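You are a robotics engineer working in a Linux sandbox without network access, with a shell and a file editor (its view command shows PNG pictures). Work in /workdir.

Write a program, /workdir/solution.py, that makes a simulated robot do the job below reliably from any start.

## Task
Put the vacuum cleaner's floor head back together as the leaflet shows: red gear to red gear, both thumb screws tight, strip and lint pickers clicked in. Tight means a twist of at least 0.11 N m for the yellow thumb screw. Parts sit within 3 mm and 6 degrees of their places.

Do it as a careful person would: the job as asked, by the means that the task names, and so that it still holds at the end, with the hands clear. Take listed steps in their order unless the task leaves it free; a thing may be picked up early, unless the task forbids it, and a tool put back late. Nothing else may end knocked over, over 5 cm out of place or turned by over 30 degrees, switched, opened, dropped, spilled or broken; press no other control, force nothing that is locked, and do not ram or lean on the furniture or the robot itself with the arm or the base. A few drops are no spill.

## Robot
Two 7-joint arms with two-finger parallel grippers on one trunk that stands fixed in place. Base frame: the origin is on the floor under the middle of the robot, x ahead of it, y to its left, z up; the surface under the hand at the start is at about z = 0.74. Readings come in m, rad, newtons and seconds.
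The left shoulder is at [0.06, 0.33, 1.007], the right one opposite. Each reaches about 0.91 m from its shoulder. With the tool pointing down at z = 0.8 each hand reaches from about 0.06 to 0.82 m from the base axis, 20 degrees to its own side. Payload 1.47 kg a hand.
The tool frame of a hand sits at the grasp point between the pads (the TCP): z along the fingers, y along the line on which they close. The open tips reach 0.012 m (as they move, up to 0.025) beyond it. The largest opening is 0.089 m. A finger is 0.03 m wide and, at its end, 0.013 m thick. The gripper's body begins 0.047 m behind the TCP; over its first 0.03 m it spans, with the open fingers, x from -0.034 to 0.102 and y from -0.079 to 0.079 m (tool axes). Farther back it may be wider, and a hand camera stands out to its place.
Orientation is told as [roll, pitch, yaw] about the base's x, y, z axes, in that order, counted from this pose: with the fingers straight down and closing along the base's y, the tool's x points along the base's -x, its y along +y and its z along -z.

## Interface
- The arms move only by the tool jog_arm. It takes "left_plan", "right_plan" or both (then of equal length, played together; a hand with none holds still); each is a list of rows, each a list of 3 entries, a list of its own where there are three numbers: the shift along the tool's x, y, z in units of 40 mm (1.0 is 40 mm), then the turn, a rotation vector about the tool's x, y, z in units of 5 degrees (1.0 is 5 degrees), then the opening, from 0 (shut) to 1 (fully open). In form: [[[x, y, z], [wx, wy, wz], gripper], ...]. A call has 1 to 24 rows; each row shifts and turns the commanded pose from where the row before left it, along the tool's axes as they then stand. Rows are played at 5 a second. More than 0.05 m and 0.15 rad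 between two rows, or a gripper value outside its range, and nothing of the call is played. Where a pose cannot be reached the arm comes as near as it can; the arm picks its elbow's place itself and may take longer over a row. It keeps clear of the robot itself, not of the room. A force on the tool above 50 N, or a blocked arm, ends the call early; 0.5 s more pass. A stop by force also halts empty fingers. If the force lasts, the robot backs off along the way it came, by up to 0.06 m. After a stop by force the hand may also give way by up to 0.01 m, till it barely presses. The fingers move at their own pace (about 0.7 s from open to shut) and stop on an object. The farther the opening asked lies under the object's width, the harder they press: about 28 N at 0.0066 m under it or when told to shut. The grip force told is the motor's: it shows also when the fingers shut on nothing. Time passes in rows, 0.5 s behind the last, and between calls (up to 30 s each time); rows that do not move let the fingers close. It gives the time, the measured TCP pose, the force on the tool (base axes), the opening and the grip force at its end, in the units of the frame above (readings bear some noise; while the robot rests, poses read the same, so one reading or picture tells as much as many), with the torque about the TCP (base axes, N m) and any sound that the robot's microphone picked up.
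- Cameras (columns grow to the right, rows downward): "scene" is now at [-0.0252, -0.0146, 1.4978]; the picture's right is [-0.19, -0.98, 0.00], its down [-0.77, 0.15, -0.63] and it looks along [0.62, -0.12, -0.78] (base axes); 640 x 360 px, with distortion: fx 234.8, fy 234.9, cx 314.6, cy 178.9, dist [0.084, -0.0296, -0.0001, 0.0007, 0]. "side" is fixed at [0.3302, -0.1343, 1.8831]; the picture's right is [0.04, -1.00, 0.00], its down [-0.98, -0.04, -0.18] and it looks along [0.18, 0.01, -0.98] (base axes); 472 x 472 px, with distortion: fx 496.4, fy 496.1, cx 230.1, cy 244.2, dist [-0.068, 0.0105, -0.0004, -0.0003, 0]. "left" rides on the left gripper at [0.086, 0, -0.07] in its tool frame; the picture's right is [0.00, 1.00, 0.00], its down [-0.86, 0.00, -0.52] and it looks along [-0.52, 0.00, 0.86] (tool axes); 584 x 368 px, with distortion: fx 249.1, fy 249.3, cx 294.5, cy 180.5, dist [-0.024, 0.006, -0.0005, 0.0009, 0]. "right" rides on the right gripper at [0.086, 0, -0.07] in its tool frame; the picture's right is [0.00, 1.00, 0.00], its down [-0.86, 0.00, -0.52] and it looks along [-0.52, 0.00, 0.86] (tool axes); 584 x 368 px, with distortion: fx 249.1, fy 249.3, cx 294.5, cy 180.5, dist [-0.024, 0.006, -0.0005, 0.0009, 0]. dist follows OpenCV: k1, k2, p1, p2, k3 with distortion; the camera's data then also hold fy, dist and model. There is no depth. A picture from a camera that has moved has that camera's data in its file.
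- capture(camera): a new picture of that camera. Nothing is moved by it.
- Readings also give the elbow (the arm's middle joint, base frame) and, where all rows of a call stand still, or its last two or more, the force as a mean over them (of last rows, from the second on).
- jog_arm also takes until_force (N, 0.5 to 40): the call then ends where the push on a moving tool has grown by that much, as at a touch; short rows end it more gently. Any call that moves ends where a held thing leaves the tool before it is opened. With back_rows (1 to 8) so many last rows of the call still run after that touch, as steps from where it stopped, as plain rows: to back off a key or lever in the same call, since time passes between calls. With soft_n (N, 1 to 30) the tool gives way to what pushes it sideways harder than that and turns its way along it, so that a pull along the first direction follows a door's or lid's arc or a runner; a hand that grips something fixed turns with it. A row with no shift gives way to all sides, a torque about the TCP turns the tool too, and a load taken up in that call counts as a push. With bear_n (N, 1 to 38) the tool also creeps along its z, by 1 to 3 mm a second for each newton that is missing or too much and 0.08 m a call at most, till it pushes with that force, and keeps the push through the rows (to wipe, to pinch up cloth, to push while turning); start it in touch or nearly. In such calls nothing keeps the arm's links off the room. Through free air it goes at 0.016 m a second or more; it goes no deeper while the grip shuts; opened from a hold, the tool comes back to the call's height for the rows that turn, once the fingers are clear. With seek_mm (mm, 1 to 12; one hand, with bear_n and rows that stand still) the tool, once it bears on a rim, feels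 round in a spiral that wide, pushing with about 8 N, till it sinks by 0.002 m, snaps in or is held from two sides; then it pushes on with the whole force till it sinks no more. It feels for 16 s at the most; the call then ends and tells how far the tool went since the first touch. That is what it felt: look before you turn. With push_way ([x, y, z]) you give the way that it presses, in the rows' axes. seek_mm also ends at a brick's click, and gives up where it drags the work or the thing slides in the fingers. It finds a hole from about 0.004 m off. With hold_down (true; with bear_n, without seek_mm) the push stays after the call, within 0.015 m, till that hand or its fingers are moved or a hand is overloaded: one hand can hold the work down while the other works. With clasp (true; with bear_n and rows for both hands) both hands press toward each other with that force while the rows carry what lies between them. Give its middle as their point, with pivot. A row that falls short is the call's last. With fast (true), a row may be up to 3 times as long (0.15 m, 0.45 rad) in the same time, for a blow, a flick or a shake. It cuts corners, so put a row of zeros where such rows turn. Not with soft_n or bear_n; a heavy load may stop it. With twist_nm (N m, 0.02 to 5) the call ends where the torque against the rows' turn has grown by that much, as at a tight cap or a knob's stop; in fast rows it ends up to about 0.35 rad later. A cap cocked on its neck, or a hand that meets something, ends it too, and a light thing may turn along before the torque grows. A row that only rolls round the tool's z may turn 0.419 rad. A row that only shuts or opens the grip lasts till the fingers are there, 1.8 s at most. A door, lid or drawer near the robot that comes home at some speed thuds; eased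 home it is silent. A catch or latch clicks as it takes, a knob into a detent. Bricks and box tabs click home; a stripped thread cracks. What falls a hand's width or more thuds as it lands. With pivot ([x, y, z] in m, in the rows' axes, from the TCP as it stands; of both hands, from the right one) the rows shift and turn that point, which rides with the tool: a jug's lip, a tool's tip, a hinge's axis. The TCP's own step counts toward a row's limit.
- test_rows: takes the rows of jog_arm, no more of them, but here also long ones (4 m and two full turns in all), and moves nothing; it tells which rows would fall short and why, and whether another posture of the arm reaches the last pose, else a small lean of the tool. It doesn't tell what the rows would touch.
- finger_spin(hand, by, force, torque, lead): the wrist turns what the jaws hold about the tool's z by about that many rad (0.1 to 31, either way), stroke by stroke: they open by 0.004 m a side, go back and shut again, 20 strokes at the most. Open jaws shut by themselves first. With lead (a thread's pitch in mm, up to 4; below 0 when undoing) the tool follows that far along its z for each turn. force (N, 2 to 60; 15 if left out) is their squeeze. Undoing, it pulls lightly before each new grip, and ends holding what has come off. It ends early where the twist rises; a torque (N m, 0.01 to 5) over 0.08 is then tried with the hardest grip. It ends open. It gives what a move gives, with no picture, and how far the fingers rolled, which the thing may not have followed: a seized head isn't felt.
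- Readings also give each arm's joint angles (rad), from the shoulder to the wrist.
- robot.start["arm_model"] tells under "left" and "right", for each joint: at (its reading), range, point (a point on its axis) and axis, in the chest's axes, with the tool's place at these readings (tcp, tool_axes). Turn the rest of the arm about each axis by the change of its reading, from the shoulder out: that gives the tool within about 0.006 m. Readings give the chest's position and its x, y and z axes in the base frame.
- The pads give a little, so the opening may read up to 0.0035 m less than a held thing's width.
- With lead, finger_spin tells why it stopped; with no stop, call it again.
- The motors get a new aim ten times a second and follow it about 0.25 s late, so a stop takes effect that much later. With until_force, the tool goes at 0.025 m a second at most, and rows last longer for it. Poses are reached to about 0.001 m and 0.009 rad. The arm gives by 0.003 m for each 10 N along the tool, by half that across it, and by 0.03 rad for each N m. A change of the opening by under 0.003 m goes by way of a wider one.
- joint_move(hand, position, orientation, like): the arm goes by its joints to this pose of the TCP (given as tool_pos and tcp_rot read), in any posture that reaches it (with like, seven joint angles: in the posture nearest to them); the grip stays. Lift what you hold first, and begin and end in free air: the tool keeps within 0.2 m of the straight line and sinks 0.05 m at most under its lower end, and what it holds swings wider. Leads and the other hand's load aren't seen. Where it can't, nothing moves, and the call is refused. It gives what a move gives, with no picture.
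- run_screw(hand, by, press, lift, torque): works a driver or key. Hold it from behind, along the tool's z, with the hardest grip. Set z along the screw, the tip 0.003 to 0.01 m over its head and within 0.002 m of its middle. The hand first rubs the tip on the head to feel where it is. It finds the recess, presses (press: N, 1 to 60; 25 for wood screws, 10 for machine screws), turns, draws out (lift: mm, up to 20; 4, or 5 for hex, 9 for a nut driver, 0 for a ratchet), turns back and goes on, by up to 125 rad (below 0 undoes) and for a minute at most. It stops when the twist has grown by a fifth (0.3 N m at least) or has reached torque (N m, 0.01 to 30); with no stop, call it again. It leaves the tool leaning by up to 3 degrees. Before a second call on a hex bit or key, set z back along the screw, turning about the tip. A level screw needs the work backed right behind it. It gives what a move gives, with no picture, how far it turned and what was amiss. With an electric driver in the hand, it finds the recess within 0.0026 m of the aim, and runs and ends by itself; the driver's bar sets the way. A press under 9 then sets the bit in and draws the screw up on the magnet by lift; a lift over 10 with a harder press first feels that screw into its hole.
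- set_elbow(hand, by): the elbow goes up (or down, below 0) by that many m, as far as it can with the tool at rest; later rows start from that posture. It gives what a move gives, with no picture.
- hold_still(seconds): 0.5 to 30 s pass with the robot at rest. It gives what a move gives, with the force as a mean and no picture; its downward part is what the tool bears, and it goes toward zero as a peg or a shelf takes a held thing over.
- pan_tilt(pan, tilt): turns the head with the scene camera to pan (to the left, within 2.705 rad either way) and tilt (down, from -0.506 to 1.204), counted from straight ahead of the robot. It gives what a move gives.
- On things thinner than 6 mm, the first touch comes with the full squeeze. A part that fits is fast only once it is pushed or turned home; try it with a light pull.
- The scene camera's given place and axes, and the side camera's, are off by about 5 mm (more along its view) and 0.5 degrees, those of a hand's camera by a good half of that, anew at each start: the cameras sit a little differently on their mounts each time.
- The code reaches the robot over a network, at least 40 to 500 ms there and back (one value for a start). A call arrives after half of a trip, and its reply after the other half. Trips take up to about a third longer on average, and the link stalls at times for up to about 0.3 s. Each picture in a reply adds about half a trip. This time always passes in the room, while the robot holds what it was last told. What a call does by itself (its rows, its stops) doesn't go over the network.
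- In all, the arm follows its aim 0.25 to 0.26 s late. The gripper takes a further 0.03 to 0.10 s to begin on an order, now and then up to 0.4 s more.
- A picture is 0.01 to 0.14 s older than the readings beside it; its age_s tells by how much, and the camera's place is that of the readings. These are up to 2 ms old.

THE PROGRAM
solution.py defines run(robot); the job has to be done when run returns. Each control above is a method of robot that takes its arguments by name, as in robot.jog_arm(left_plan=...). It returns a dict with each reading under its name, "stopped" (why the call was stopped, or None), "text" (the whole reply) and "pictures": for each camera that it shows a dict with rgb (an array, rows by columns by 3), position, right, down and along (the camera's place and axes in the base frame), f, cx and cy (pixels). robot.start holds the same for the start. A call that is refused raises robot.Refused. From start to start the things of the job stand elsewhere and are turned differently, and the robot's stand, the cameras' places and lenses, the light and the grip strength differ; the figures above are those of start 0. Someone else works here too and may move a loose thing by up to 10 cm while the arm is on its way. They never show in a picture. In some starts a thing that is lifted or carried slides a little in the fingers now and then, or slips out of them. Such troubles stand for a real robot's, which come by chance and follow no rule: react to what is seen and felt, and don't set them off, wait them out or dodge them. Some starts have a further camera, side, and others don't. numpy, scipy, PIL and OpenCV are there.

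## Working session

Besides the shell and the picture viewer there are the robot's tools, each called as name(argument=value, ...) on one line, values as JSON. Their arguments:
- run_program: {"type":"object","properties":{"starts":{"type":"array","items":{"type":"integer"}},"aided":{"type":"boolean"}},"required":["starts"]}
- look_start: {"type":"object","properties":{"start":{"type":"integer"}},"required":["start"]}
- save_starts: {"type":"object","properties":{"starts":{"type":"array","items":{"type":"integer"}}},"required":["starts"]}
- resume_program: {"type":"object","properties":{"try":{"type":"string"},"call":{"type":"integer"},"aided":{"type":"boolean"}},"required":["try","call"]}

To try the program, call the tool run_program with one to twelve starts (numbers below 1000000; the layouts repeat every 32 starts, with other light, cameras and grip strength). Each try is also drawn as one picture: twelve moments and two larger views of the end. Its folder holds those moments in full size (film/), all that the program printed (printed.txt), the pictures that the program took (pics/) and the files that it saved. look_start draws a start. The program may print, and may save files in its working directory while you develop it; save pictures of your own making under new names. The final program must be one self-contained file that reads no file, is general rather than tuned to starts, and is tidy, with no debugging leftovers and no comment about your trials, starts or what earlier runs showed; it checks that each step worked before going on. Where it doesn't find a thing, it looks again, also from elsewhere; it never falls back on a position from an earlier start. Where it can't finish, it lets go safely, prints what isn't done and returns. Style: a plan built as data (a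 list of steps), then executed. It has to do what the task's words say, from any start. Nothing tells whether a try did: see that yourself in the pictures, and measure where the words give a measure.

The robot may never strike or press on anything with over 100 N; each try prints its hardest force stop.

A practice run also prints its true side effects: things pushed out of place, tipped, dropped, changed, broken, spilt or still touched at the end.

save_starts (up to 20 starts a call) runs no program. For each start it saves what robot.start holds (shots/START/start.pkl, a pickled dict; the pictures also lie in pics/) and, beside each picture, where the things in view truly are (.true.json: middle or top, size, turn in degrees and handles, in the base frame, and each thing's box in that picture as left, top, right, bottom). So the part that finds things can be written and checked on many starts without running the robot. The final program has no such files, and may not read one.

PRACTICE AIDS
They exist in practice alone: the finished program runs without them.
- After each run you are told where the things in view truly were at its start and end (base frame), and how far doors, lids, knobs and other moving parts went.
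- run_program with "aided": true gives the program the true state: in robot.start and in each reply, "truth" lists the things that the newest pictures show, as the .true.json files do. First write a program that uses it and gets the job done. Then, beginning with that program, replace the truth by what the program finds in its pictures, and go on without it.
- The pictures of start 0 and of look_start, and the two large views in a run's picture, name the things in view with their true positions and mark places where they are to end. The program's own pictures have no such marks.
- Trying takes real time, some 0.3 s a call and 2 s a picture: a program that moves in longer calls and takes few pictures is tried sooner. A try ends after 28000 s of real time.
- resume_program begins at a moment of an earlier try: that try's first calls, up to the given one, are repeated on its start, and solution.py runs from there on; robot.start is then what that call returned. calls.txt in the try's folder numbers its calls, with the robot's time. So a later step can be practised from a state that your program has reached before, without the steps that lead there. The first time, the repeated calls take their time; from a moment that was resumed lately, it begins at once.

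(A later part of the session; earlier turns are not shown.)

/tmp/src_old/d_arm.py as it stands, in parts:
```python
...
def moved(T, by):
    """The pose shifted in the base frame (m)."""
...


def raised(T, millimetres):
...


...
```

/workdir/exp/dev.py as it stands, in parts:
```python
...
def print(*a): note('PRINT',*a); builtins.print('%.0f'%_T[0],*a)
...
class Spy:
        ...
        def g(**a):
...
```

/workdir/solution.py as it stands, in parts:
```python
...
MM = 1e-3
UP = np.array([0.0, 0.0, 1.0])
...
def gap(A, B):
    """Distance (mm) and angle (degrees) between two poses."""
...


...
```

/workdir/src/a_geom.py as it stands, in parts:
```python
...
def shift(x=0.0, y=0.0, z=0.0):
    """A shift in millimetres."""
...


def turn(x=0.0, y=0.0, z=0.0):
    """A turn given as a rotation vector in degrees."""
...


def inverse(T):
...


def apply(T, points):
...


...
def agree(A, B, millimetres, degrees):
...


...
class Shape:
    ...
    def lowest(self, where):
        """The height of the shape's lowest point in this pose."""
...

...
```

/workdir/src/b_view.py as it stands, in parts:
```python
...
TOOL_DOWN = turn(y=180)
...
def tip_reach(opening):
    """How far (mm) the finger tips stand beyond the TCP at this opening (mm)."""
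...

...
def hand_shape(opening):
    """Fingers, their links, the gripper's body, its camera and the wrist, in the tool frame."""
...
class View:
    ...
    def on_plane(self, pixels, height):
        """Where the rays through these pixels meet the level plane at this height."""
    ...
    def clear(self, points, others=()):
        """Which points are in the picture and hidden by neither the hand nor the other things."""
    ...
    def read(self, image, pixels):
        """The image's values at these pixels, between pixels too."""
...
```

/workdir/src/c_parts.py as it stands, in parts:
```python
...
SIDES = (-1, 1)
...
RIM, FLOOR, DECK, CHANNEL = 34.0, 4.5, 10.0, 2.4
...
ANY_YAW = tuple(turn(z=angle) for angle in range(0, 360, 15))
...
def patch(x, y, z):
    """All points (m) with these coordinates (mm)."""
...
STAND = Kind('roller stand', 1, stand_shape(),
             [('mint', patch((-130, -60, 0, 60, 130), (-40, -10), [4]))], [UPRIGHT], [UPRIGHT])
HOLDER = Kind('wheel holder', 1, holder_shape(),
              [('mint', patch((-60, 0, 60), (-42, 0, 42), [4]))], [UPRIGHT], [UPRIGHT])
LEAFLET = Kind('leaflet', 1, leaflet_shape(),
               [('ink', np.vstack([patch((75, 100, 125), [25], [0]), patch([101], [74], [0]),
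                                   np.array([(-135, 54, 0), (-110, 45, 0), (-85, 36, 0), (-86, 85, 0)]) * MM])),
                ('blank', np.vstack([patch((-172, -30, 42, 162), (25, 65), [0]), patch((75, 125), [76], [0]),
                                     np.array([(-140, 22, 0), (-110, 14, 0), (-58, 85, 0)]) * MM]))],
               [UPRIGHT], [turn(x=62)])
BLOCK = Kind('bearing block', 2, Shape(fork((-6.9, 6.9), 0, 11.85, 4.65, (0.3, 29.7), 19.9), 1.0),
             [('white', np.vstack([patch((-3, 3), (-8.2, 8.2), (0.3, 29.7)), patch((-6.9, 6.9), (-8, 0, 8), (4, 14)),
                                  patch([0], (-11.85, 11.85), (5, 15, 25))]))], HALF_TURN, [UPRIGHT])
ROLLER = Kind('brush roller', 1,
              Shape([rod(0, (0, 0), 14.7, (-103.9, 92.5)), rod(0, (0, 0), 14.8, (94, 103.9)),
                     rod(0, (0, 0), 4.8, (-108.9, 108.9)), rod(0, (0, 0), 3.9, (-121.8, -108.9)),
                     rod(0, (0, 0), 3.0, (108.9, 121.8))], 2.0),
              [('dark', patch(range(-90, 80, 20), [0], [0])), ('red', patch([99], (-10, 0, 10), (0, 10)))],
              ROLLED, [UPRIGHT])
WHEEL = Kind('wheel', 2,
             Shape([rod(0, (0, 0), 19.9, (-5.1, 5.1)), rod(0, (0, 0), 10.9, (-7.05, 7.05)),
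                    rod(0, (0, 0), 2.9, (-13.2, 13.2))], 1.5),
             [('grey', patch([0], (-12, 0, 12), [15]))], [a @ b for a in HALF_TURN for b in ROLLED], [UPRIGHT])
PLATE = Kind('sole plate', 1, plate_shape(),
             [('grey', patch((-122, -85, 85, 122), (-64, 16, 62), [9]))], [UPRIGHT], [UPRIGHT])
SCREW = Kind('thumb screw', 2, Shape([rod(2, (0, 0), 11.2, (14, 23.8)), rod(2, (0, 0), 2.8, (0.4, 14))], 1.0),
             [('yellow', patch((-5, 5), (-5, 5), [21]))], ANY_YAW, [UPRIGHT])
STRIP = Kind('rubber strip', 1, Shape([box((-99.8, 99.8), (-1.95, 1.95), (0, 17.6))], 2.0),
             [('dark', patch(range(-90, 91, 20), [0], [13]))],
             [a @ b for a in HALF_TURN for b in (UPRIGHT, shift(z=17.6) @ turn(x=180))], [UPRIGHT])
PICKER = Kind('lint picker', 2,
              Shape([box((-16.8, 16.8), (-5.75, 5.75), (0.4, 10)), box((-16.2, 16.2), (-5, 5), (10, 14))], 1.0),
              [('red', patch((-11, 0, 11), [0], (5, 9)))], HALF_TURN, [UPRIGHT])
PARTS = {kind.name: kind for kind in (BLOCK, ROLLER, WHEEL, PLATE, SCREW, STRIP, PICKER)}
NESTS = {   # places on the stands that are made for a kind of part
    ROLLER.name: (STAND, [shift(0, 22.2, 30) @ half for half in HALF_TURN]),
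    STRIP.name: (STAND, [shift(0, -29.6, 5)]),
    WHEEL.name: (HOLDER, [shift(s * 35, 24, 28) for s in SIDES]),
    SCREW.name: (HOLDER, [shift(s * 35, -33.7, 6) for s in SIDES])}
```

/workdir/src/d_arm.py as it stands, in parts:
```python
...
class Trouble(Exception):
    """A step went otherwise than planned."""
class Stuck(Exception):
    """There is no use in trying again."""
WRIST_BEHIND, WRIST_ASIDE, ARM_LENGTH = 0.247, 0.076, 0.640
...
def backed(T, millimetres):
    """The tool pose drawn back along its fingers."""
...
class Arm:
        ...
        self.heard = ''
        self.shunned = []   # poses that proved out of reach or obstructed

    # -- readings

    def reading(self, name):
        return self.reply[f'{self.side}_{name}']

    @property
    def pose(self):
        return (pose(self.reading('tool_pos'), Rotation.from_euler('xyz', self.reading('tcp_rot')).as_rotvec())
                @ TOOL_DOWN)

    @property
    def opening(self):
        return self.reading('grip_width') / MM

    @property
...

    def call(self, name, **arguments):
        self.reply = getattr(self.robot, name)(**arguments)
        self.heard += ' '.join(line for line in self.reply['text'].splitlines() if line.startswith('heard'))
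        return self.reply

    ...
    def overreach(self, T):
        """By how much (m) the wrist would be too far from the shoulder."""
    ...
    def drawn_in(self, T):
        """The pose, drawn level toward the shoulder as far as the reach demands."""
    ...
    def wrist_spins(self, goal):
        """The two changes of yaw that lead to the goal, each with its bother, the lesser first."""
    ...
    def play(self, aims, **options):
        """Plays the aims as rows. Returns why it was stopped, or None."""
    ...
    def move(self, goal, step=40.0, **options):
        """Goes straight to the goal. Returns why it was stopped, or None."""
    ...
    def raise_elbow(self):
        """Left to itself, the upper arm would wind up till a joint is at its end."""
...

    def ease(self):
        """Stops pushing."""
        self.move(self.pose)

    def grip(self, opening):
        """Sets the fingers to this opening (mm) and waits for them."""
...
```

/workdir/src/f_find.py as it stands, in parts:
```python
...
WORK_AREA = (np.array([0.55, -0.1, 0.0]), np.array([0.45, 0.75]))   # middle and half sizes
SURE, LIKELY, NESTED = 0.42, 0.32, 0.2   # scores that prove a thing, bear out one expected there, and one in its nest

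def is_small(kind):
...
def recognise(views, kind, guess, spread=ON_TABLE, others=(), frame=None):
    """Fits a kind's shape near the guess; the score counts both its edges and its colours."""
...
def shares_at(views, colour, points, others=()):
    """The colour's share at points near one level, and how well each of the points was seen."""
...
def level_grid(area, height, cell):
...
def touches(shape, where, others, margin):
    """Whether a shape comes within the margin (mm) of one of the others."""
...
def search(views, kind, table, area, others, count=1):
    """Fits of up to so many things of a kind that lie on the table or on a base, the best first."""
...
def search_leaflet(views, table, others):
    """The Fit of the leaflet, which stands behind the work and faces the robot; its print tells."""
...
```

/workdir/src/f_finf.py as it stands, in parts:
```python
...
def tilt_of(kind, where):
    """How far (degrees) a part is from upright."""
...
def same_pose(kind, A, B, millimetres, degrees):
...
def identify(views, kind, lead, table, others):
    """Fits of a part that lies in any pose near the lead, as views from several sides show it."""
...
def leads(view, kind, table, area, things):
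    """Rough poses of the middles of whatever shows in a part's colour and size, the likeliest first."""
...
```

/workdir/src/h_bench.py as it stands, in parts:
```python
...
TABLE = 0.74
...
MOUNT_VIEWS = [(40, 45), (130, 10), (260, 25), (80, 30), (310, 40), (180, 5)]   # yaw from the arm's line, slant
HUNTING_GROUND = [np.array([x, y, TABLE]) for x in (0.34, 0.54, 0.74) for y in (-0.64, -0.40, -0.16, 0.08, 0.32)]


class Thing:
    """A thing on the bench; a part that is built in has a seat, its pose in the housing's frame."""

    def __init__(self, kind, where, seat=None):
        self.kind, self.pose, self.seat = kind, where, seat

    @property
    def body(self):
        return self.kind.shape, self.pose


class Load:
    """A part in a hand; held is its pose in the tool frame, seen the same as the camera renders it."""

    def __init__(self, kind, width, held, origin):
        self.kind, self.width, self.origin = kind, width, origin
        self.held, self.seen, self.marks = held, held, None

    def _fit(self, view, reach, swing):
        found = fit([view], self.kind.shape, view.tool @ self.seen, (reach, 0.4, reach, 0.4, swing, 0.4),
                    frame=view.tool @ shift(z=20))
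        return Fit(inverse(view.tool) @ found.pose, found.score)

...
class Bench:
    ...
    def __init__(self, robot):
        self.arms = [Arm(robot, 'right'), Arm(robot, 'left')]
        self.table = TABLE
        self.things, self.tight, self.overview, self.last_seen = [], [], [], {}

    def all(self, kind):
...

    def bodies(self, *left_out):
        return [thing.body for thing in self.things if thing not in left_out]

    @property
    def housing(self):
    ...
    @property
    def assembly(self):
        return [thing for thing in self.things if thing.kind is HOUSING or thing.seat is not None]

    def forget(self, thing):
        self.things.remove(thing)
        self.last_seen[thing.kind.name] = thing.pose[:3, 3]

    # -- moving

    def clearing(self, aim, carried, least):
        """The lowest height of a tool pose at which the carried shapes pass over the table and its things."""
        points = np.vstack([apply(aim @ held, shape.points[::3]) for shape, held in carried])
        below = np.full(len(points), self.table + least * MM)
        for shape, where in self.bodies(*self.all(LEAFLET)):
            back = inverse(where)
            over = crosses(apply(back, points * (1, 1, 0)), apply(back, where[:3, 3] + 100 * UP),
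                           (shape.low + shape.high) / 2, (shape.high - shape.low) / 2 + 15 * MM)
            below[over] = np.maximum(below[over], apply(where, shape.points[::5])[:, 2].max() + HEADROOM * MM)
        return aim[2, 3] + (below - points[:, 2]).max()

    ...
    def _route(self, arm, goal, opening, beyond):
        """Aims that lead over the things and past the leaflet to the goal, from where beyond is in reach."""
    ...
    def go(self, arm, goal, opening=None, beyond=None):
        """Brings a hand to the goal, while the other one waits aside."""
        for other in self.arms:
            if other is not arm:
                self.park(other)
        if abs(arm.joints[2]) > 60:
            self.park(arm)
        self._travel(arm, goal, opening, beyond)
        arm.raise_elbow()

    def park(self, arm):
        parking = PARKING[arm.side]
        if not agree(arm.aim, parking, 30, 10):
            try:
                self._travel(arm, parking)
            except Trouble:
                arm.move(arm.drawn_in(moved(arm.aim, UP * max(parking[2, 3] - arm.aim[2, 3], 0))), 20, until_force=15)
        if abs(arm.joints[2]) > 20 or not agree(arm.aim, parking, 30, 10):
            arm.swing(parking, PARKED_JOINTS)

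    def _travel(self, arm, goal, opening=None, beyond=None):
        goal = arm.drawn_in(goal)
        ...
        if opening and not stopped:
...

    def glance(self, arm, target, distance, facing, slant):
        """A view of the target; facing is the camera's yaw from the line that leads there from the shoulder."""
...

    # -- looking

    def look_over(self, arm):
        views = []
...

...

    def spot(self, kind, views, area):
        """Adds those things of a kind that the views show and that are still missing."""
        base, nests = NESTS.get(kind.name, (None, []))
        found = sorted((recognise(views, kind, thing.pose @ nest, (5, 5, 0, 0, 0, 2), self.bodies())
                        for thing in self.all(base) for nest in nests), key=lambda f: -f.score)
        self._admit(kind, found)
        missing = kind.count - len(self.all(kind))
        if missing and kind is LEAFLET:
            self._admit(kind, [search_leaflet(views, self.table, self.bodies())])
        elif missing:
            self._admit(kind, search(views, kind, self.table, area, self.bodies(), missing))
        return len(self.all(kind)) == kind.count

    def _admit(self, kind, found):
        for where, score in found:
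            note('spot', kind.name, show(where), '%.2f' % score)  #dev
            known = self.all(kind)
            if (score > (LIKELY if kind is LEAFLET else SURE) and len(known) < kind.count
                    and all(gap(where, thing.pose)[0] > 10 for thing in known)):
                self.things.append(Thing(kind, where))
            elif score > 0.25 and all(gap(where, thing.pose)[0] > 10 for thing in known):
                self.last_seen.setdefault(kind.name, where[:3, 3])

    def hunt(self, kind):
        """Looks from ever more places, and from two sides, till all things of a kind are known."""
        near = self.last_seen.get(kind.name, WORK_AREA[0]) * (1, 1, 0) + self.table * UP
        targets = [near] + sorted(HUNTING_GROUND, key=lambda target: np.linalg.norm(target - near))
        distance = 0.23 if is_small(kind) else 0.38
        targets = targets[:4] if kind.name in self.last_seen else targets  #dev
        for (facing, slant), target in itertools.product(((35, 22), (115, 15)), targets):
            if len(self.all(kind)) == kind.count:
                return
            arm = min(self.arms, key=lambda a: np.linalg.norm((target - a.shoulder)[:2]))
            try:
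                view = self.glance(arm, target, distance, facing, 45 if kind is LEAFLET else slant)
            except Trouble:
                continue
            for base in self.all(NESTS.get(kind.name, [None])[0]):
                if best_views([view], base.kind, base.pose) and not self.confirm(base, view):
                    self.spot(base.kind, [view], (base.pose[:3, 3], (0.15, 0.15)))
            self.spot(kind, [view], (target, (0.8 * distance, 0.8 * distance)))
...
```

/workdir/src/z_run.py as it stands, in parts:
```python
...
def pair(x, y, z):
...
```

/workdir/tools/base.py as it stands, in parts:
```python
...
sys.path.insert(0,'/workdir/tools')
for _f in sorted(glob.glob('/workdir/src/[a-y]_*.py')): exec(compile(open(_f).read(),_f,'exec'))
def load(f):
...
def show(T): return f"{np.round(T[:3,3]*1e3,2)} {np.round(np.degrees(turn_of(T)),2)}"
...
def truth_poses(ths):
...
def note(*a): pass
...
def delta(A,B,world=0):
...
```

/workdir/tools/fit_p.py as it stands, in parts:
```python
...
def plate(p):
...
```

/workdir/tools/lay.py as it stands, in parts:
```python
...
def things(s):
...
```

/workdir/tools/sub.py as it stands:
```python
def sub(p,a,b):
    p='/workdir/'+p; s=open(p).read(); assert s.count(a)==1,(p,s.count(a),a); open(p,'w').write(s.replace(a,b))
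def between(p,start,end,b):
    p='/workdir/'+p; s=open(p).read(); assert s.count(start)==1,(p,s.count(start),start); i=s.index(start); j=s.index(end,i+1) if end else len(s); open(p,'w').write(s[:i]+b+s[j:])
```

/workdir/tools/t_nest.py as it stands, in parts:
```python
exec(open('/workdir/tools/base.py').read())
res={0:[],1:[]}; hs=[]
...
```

```bash
cd /workdir && cat > src/g_plan.py <<'EOF'


# ------------------------------------------------------------------ choosing hand and grasp

Grasp = namedtuple('Grasp', 'tool width cost rock')   # tool: its pose in the part's frame
Hold = namedtuple('Hold', 'tool gap cost')            # likewise; gap: the opening to come with, or the height to let go at
Move = namedtuple('Move', 'cost arm thing grasp hold place')
LEANS = (0, 10, -10, 20, -20, 30, -30, 40)
MOST_LEAN = 50.5
FALLEN = 15.0   # degrees from upright
SPARE_OPENING = (14, 8)


def grasps(anchor, width, inset, yaws=(0, 180), leans=LEANS, slides=(0,), cost=0.0):
    """Grasps whose pads cover the anchor, inset mm from their tips, slid and leant along the pads."""
    return [Grasp(shift(*anchor) @ turn(z=yaw) @ turn(y=lean) @ shift(slide, 0, tip_reach(width) - inset) @ TOOL_DOWN,
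                  width, cost + abs(lean) / 10 + abs(slide) / 8, np.eye(4))
            for yaw in yaws for lean in leans for slide in slides]


def off_centre(distance, y, z, width, inset, cost=0.0):
    """Grasps of a long part from which the camera sees its nearer end."""
    return [grasp for side, yaw in ((-1, 0), (1, 180))
            for grasp in grasps((side * distance, y, z), width, inset, [yaw], LEANS[:5], cost=cost)]


def rocked(some, degrees, cost):
    """The grasps made by a hand that leans across the pads, which rock the part to themselves."""
    return [grasp._replace(cost=grasp.cost + cost, rock=turn(x=side * degrees)) for grasp in some for side in SIDES]


def all_round(heights, width, yaw, insets, cost=4.0):
    """Grasps from every side that close along one of a part's level axes."""
    return [grasp._replace(cost=cost + (insets[0] - inset) / 2 + abs(slide) / 5)
            for height, inset, slide in itertools.product(heights, insets, (0, 5, -5, 10, -10))
            for grasp in grasps((0, 0, height), width, inset, [yaw], range(-170, 181, 10), [slide])]


SLIDES = (0, 3, -3, 7, -7)
GRASPS = {
    BLOCK.name: (grasps((0, 0, 25), 23.7, 4.3, slides=SLIDES) + grasps((0, 0, 26.5), 23.7, 3, slides=SLIDES, cost=1)
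                 + grasps((0, 0, 24), 13.8, 5, (90, 270), slides=SLIDES, cost=2)),
    ROLLER.name: off_centre(42, 0, 0, 29.5, 5) + off_centre(15, 0, 0, 29.5, 5, 2) + off_centre(42, 0, 0, 29.5, 2.5, 2),
    WHEEL.name: grasps((0, 0, 9), 14, 3, (90,), [0]) + grasps((0, 0, 11), 14, 2.5, (90,), [0], cost=2),
    PLATE.name: off_centre(45, CHANNEL, 14.5, 11.5, 3.3) + off_centre(20, CHANNEL, 14.5, 11.5, 3.3, 2),
    SCREW.name: grasps((0, 0, 19.5), 22.4, 3.5, [0], slides=(0, 5, -5)),
    STRIP.name: (off_centre(25, 0, 14.5, 4, 3.7) + off_centre(0, 0, 14.5, 4, 3.7, 2)
                 + rocked(off_centre(25, 0, 14.5, 4, 3.7), 9, 3)),
    PICKER.name: (grasps((0, 0, 8), 11.8, 3.3, slides=(0, 7, -7)) + grasps((0, 0, 9), 11.8, 1, slides=SLIDES, cost=1.5)
                  + grasps((0, 0, 8), 33.6, 3.3, (90, 270), slides=SLIDES, cost=2))}
GRASPS_IF_FALLEN = {
    BLOCK.name: all_round((22, 15, 8), 23.7, 0, (5, 2)) + all_round((22, 15, 8), 13.8, 90, (5, 2)),
    WHEEL.name: all_round([0], 39.8, 0, (6, 3)),
    SCREW.name: all_round([19], 22.4, 0, (4, 2)),
    PICKER.name: all_round([6], 33.6, 90, (3.5, 1.5)) + all_round([6], 11.8, 0, (3.5, 1.5), 7.0)}
BY_THE_EDGES = [Grasp(shift(-distance, 0, 8.8) @ turn(x=90) @ shift(z=tip_reach(17.6) - inset) @ TOOL_DOWN,
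                      17.6, (5 - inset) / 2 + abs(distance - 60) / 20, np.eye(4))
                for distance in (60, 75, 45, 30) for inset in (3.5, 0.3)]   # of a strip that lies flat
FINGER_TIPS = (grasps((0, 0, 0), 0, 0, [0], [0], (0, 7, -7, 12, -12))
               + [tip for side in SIDES for tip in grasps((0, 0, 0), 0, 0, [0], (side * 15, side * 25, side * 35),
                                                          (-side * 14, -side * 18), cost=2)])


def lean_of(tool):
    return np.degrees(np.arccos(np.clip(-tool[2, 2], -1, 1)))


def hand_fits(tool, opening, table, others, margin):
    hand = hand_shape(round(opening))
    return hand.lowest(tool) > table + 1.5 * MM and not touches(hand, tool, others, margin)


def reachable(arm, alikes, where, tool):
    """The like tool poses in a part's frame that the arm reaches, with their costs, cheapest first."""
    found = []
    for alike in alikes:
        goal = where @ alike @ tool
        lean = lean_of(goal)
        if lean <= MOST_LEAN:
            spare = -max(arm.overreach(goal), arm.overreach(raised(goal, 25))) / MM
            wrist = np.linalg.norm((backed(goal, WRIST_BEHIND / MM)[:3, 3] - arm.shoulder)[:2]) / MM
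            if spare > 3 and wrist > 180 and not any(agree(goal, bad, 15, 8) for bad in arm.shunned):
                found.append((lean / 10 + max(25 - spare, 0) / 8 + max(340 - wrist, 0) / 40
                              + arm.wrist_spins(goal)[0][0] / 400, alike @ tool))
    return sorted(found, key=lambda pair: pair[0])[:24]


def hold_to_take(thing, width, choices, table, others):
    """The best Hold among the choices that takes the thing, or None."""
    best = None
    for cost, tool in choices:
        goal = thing.pose @ tool
        for extra, spare, margin in ((0, SPARE_OPENING[0], 4), (0.3, SPARE_OPENING[0], 1.2), (1, SPARE_OPENING[1], 1.2)):
            if ((best is None or cost + extra < best.cost) and hand_fits(goal, width + spare, table, others, margin)
                    and not touches(hand_shape(round(width + spare)), goal, [thing.body], 0)):
                best = Hold(tool, width + spare, cost + extra)
    return best


def hold_to_place(place, width, choices, let_go, table, others, margin=1.0):
    """The best Hold among the choices that brings a part to within let_go mm of a place, or None."""
    best = None
    for cost, tool in choices:
        for stop in np.linspace(0, let_go, 3 if let_go else 1):
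            if (best is None or cost + stop / 8 < best.cost) and hand_fits(
                    raised(place @ tool, stop), width + 2, table, others, margin):
                best = Hold(tool, stop, cost + stop / 8)
    return best


def best_move(arms, thing, places, let_go, table, others):
    """The cheapest Move that brings the thing in one go to one of the places (costs and Things), or None."""
    kind, best = thing.kind, Move(np.inf, *[None] * 5)
    further = GRASPS_IF_FALLEN.get(kind.name, []) if tilt_of(kind, thing.pose) > FALLEN else []
    for grasp, arm in itertools.product(sorted(GRASPS[kind.name] + further, key=lambda g: g.cost), arms):
        if best.cost < grasp.cost:
            break
        starts = reachable(arm, kind.alike, thing.pose, grasp.rock @ grasp.tool)
        taking = functools.lru_cache(lambda: hold_to_take(thing, grasp.width, starts, table, others))
        for extra, place in places if starts else ():
            ends = reachable(arm, kind.alike, place.pose, grasp.tool)
            if not ends or best.cost < extra + grasp.cost + starts[0][0] + ends[0][0]:
                continue
            if not taking():
                break
            putting = hold_to_place(place.pose, grasp.width, ends, let_go, table, others)
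            if putting and extra + grasp.cost + taking().cost + putting.cost < best.cost:
                best = Move(extra + grasp.cost + taking().cost + putting.cost, arm, thing, grasp, taking(), place)
    return best if best.arm else None


def best_finger(arms, point, travel, table, others):
    """The hand and the tool pose whose shut tips rest on a point (a level pose) and can travel on from there."""
    options = [(tip.cost + cost + gap(arm.aim, point)[0] / 300, arm, point @ tool) for tip in FINGER_TIPS for arm in arms
               for cost, tool in reachable(arm, ANY_YAW, point, tip.tool)]
    for _, arm, goal in sorted(options, key=lambda option: option[0]):
        if all(hand_fits(moved(goal, share * travel), 0, table, others, 1.5) for share in (0, 0.5, 1)):
            return arm, goal
    raise Trouble('no finger gets at the part')
EOF
cat > /tmp/ed.py <<'EOF'
exec(open('/workdir/tools/sub.py').read())
P='src/h_bench.py'
between(P,'class Thing:','class Load:','''class Thing:
    """A thing on the bench; one that sits in a place made for it goes wherever its base goes."""

    def __init__(self, kind, where, base=None):
        self.kind, self.base = kind, base
        self.pose = where
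        self.felt, self.sounds = False, ''   # whether a finger has tried its seat, and what it has sounded like

    @property
    def pose(self):
        return self.base.pose @ self.local if self.base else self.local

    @pose.setter
    def pose(self, where):
        self.local = inverse(self.base.pose) @ where if self.base else where

    @property
    def body(self):
        return self.kind.shape, self.pose


''')
sub(P,'''        self.things, self.tight, self.overview, self.last_seen = [], [], [], {}
''','''        self.things, self.tight, self.overview = [], [], []
        self.last_seen, self.missed = {}, []   # where missing kinds were; Things that a grasp did not bear out
''')
sub(P,'''    def bodies(self, *left_out):
        return [thing.body for thing in self.things if thing not in left_out]
''','''    def missing(self, kind):
        return kind.count - len(self.all(kind))

    def bodies(self, *left_out):
        """The shapes and poses of the things and of what the hands hold."""
        return [thing.body for thing in self.things if thing not in left_out]
'''.replace('''        """The shapes and poses of the things and of what the hands hold."""\n''',''))
between(P,'    @property\n    def assembly','    # -- moving','''    def forget(self, thing):
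        """Counts a thing as missing, with all that sits on it."""
        for one in [one for one in self.things if thing in (one, one.base)]:
            self.things.remove(one)
            self.last_seen[one.kind.name] = one.pose[:3, 3]

''')
sub(P,'''(shape.low + shape.high) / 2, (shape.high - shape.low) / 2 + 15 * MM)''','''shape.centre, (shape.high - shape.low) / 2 + 15 * MM)''')
sub(P,'''        self._travel(arm, goal, opening, beyond)
        arm.raise_elbow()''','''        self.travel(arm, goal, opening, beyond)
        arm.raise_elbow()''')
sub(P,"self._travel(arm, parking)","self.travel(arm, parking)")
between(P,'    def _travel(','    def glance(','''    def travel(self, arm, goal, opening=None, beyond=None):
        goal = arm.drawn_in(goal)
        over, descent = self._route(arm, goal, opening or 0, goal if beyond is None else beyond)
        stopped = arm.play(over + descent if opening is None else over)
        if opening is not None and not stopped:
            arm.asked = opening
            stopped = arm.play(descent + [goal])
        if stopped or not agree(arm.pose, goal, 10, 4):
            raise Trouble(f'the {arm.side} hand was held up on its way: {stopped}')

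''')
between(P,'    # -- looking','    def look_over(','''    def glances(self, target, distance, sides):
        """Views of the target from those of the sides (facing and slant) that the nearer hand gets to."""
        arm = min(self.arms, key=lambda one: np.linalg.norm(target - one.shoulder) + gap(one.aim, pose(target))[0] * MM / 5)
        for facing, slant in sides:
            try:
                yield self.glance(arm, target, distance, facing, slant)
            except Trouble:
                continue

    # -- looking

''')
between(P,'    def spot(self',None,'''    def spot(self, kind, views, area):
        """Adds those missing things of a kind that the views show upright. Returns whether all are known."""
        self._admit(self._in_nests(kind, views), LIKELY)
        if self.missing(kind):
            fits = ([search_leaflet(views, self.table, self.bodies())] if kind is LEAFLET
                    else search(views, kind, self.table, area, self.bodies(), self.missing(kind)))
            self._admit([(score, Thing(kind, where)) for where, score in fits], LIKELY if kind is LEAFLET else SURE)
        return not self.missing(kind)

    def _in_nests(self, kind, views):
        """Scores and Things for a kind's nests."""
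        base_kind, nests = NESTS.get(kind.name, (None, []))
        along = 5 if is_small(kind) else 8
        fits = [(base, recognise(views, kind, base.pose @ nest, (along, 3, 0, 0, 0, 2), self.bodies(), base.pose @ nest))
                for base in self.all(base_kind) for nest in nests]
        return [(score * LIKELY / NESTED if kind is WHEEL else score, Thing(kind, where, base)) for base, (where, score) in fits]

    def _admit(self, candidates, least):
        """Adds the best of the candidates (scores and Things) that are missing."""
        def trust(score, thing):
            return score * 0.8 ** sum(other.kind is thing.kind and same_pose(thing.kind, thing.pose, other.pose, 8, 20)
                                      for other in self.missed)

        for score, thing in sorted(((trust(*one), one[1]) for one in candidates), key=lambda one: -one[0]):
            kind, centre = thing.kind, apply(thing.pose, thing.kind.shape.centre)
            if self.missing(kind) and all(np.linalg.norm(apply(other.pose, kind.shape.centre) - centre) > 11 * MM
                                          for other in self.all(kind)):
                note('admit' if score > least else 'doubt', kind.name, show(thing.pose), 'nest' * bool(thing.base), '%.2f' % score)  #dev
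                if score > least:
                    self.things.append(thing)
                    continue
                if score > 0.25:
                    self.last_seen.setdefault(kind.name, centre)
                return

    def _inspect(self, kind, lead):
        """Scores and Things for a part near a lead, seen closely from three sides."""
        views = list(itertools.islice(self.glances(lead[:3, 3], 0.16 if is_small(kind) else 0.28, CLOSE_VIEWS), 3))
        if len(views) < 2:
            return []
        note('inspect', kind.name, show(lead))  #dev
        nested = [(1.15 * score, thing) for score, thing in self._in_nests(kind, views)]
        fits = sorted(identify(views, kind, lead, self.table, self.bodies()), key=lambda found: -found.score)
        return nested + [(score, Thing(kind, where)) for where, score in fits]

    def _review_stands(self, view):
        """Finds the stands in a view again, with what sits in their nests."""
        area = view.on_plane(view.centre, self.table)[0], (0.3, 0.3)
        for kind in (STAND, HOLDER):
            for base in self.all(kind):
                if view.clear(apply(base.pose, kind.shape.points), self.bodies(base)).mean() > 0.5:
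                    self.confirm(base, view)
            if self.missing(kind) and self.spot(kind, [view], area):
                for name in (name for name, (base_kind, _) in NESTS.items() if base_kind is kind):
                    self._admit(self._in_nests(PARTS[name], [view]), SURE)

    def _follow_leads(self, kind, view, area, near, followed):
        """Inspects what looks like a part in a view, unless it is among the places followed up before."""
        ranked = sorted(enumerate(leads(view, kind, self.table, area, self.things)),
                        key=lambda pair: pair[0] + np.linalg.norm(pair[1][:3, 3] - near) / 0.07)
        candidates = []
        for _, lead in ranked[:3]:
            if self.missing(kind) and all(gap(lead, other)[0] > 20 for other in followed):
                followed.append(lead)
                candidates += self._inspect(kind, lead)
                self._admit(candidates, BEYOND_DOUBT)
        self._admit(candidates, LIKELY + 0.04)

    def hunt(self, kind):
        """Looks from ever more places, and from two sides, till all things of a kind are known."""
        if kind.name in NESTS and self.missing(kind):
            self.hunt(NESTS[kind.name][0])
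        near = self.last_seen.get(kind.name, WORK_AREA[0]) * (1, 1, 0) + self.table * UP
        targets = [near] + sorted(HUNTING_GROUND, key=lambda target: np.linalg.norm(target - near))
        distance = 0.27 if is_small(kind) else 0.38
        for sides in FAR_VIEWS:
            followed = []
            for target in targets:
                if not self.missing(kind):
                    return
                area = target, (0.8 * distance, 0.8 * distance)
                for view in itertools.islice(self.glances(target, distance, [(0, 45)] if kind is LEAFLET else sides), 1):
                    self._review_stands(view)
                    if kind.name in PARTS:
                        self._follow_leads(kind, view, area, near, followed)
                    elif self.missing(kind):
                        self.spot(kind, [view], area)
        if self.missing(kind):
            raise Stuck(f'no {kind.name} is to be found')

    def _refine(self, thing, view, least, hiding):
        """Whether the view shows a thing about where it is thought to be; if so, its pose is corrected."""
        reach = 16 if thing.kind is WHEEL and not thing.base else 9   # a loose wheel rarely keeps still
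        where, score = recognise([view], thing.kind, thing.pose, (reach, reach, 0, 0, 0, 10 if is_small(thing.kind) else 3),
                                 self.bodies(thing) + hiding)
        note('confirm', thing.kind.name, delta(where, thing.pose, 1), '%.2f' % score)  #dev
        if score > (least if agree(where, thing.pose, 4, 8) else SURE):
            thing.pose = where
            return True
        return False

    def confirm(self, thing, view, hiding=()):
        """Refines a loose thing's pose, or forgets the thing if the view doesn't show it there."""
        base_stands = thing.base is not None and self._refine(thing.base, view, LIKELY, list(hiding))
        if self._refine(thing, view, NESTED if base_stands else LIKELY, list(hiding)):
            return True
        self.forget(thing if base_stands or thing.base is None else thing.base)
        return False

    @property
    def outermost(self):
        """The housing, or the plate once that covers it."""
        return next((plate for plate in self.all(PLATE) if plate.base), self.housing)

    def _shift_housing(self, where):
        self.housing.pose = where @ inverse(self.outermost.pose) @ self.housing.pose

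    def sight_housing(self, view, spread, hiding=()):
        """Refines the housing's pose, which the view has to bear out within the spread (mm)."""
        top = self.outermost
        where, score = recognise([view], top.kind, top.pose, (spread, spread, 0, 0, 0, spread / 3),
                                 self.bodies(top) + list(hiding))
        note('housing', delta(where, top.pose, 1), '%.2f' % score)  #dev
        if score <= (LIKELY if agree(where, top.pose, 2.5, 1) else SURE):
            raise Trouble('the housing is not where it was')
        self._shift_housing(where)

    def find_housing(self):
        """Makes sure where the housing is, with empty hands."""
        top = self.outermost
        for view in self.glances(top.pose[:3, 3], 0.3, CLOSE_VIEWS[:3]):
            try:
                return self.sight_housing(view, 9)
            except Trouble:
                for where, score in search([view], top.kind, top.pose[2, 3], (top.pose[:3, 3], (0.17, 0.17)), []):
                    note('housing sought', delta(where, top.pose, 1), '%.2f' % score)  #dev
                    if score > SURE:
                        return self._shift_housing(where)

    def free_spots(self, near):
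        """Level poses on bare wood, no nearer to the table's edge than the housing; the nearest to a point first."""
        middle = self.housing.pose[:3, 3] + (0.1, 0, 0)
        grid = level_grid((middle, (0.11, 0.48)), self.table, 0.03).reshape(-1, 3)
        share, seen = shares_at(self.overview, 'wood', grid[:, None] + patch((-40, 0, 40), (-40, 0, 40), [0]))
        grid = grid[(share * seen).mean(axis=1) > 0.5]
        return [pose(point) for point in grid[np.argsort(np.linalg.norm(grid - near, axis=1))]]
''')
sub(P,"HUNTING_GROUND = [np.array([x, y, TABLE]) for x in (0.34, 0.54, 0.74) for y in (-0.64, -0.40, -0.16, 0.08, 0.32)]",
"""CLOSE_VIEWS = [(30, 30), (130, 22), (280, 28), (80, 35), (330, 35), (190, 10)]
FAR_VIEWS = [[(35, 15), (340, 25)], [(115, 20), (270, 20)]]
HUNTING_GROUND = [np.array([x, y, TABLE]) for x in (0.48, 0.72) for y in (-0.76, -0.54, -0.32, -0.10, 0.12, 0.34, 0.56)]""")
sub('src/f_find.py',"SURE, LIKELY, NESTED = 0.42, 0.32, 0.2   # scores that prove a thing, bear out one expected there, and one in its nest",
"""BEYOND_DOUBT, SURE = 0.55, 0.42   # scores that prove a thing in any pose, and an upright one
LIKELY, NESTED = 0.32, 0.2        # scores that bear out a thing expected there, and one in its nest""")
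sub('src/d_arm.py','''    def ease(self):
        """Stops pushing."""
        self.move(self.pose)
''','''    def ease(self):
        """Pushes only lightly, so that nothing is pulled out again."""
        excess = max(1 - 3.0 / max(np.linalg.norm(self.force), 1e-6), 0)
        self.move(moved(self.aim, excess * (self.pose[:3, 3] - self.aim[:3, 3])))
''')
sub('src/d_arm.py','''    def call(self''','''    def hiding(self):
        """The load, if there is one, as a thing that hides others."""
        return [(self.load.kind.shape, self.pose @ self.load.held)] if self.load else []

    def call(self''')
EOF
python3 /tmp/ed.py; sed -n 1,20p src/h_bench.py; python3 - <<'EOF'
exec(open('/workdir/tools/base.py').read().replace("glob.glob('/workdir/src/[a-y]_*.py')","glob.glob('/workdir/src/[a-h]_*.py')"))
import numpy as np
P=[]
for s in range(32):
    T=truth_poses(_lay.things(s))
    P+= [(n,t[0,3],t[1,3]) for n in T for t in T[n]]
for n in sorted({p[0] for p in P}):
    a=np.array([p[1:] for p in P if p[0]==n]); print(n,a.min(0).round(2),a.max(0).round(2))
EOF
```

```text
# ------------------------------------------------------------------ the bench and what lies on it

TABLE = 0.74
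LADEN, UNLADEN = (13.0, 25.0), (38.0, 85.0)   # mm to a row, and least height over the table
HEADROOM = 12.0                                # mm over the things
PARKING = {'left': tool_pose((0.28, 0.52, 1.0), 70), 'right': tool_pose((0.32, -0.50, 1.0), -70)}
PARKED_JOINTS = (-35, -40, 0, 140, 0, 80, -125)
OVERVIEWS = {     # x and y looked at, distance, slant
    'right': [(0.56, -0.50, 0.38, 12), (0.84, -0.17, 0.47, 45), (0.50, -0.12, 0.38, 12)],
    'left': [(0.52, 0.28, 0.30, 15), (0.72, 0.10, 0.30, 25), (0.40, 0.06, 0.30, 10)]}
MOUNT_VIEWS = [(40, 45), (130, 10), (260, 25), (80, 30), (310, 40), (180, 5)]   # yaw from the arm's line, slant
CLOSE_VIEWS = [(30, 30), (130, 22), (280, 28), (80, 35), (330, 35), (190, 10)]
FAR_VIEWS = [[(35, 15), (340, 25)], [(115, 20), (270, 20)]]
HUNTING_GROUND = [np.array([x, y, TABLE]) for x in (0.48, 0.72) for y in (-0.76, -0.54, -0.32, -0.10, 0.12, 0.34, 0.56)]


class Thing:
    """A thing on the bench; one that sits in a place made for it goes wherever its base goes."""
block [ 0.31 -0.18] [0.84 0.33]
holder [0.43 0.  ] [0.74 0.27]
housing [ 0.33 -0.25] [ 0.57 -0.05]
leaflet [ 0.63 -0.24] [ 0.86 -0.13]
picker [ 0.23 -0.04] [0.8  0.38]
plate [ 0.39 -0.58] [ 0.7  -0.38]
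roller [ 0.56 -0.31] [ 0.84 -0.03]
screw [ 0.32 -0.2 ] [0.81 0.34]
stand [ 0.54 -0.28] [ 0.76 -0.04]
strip [ 0.5 -0.3] [ 0.76 -0.04]
wheel [ 0.45 -0.03] [0.76 0.31]
```

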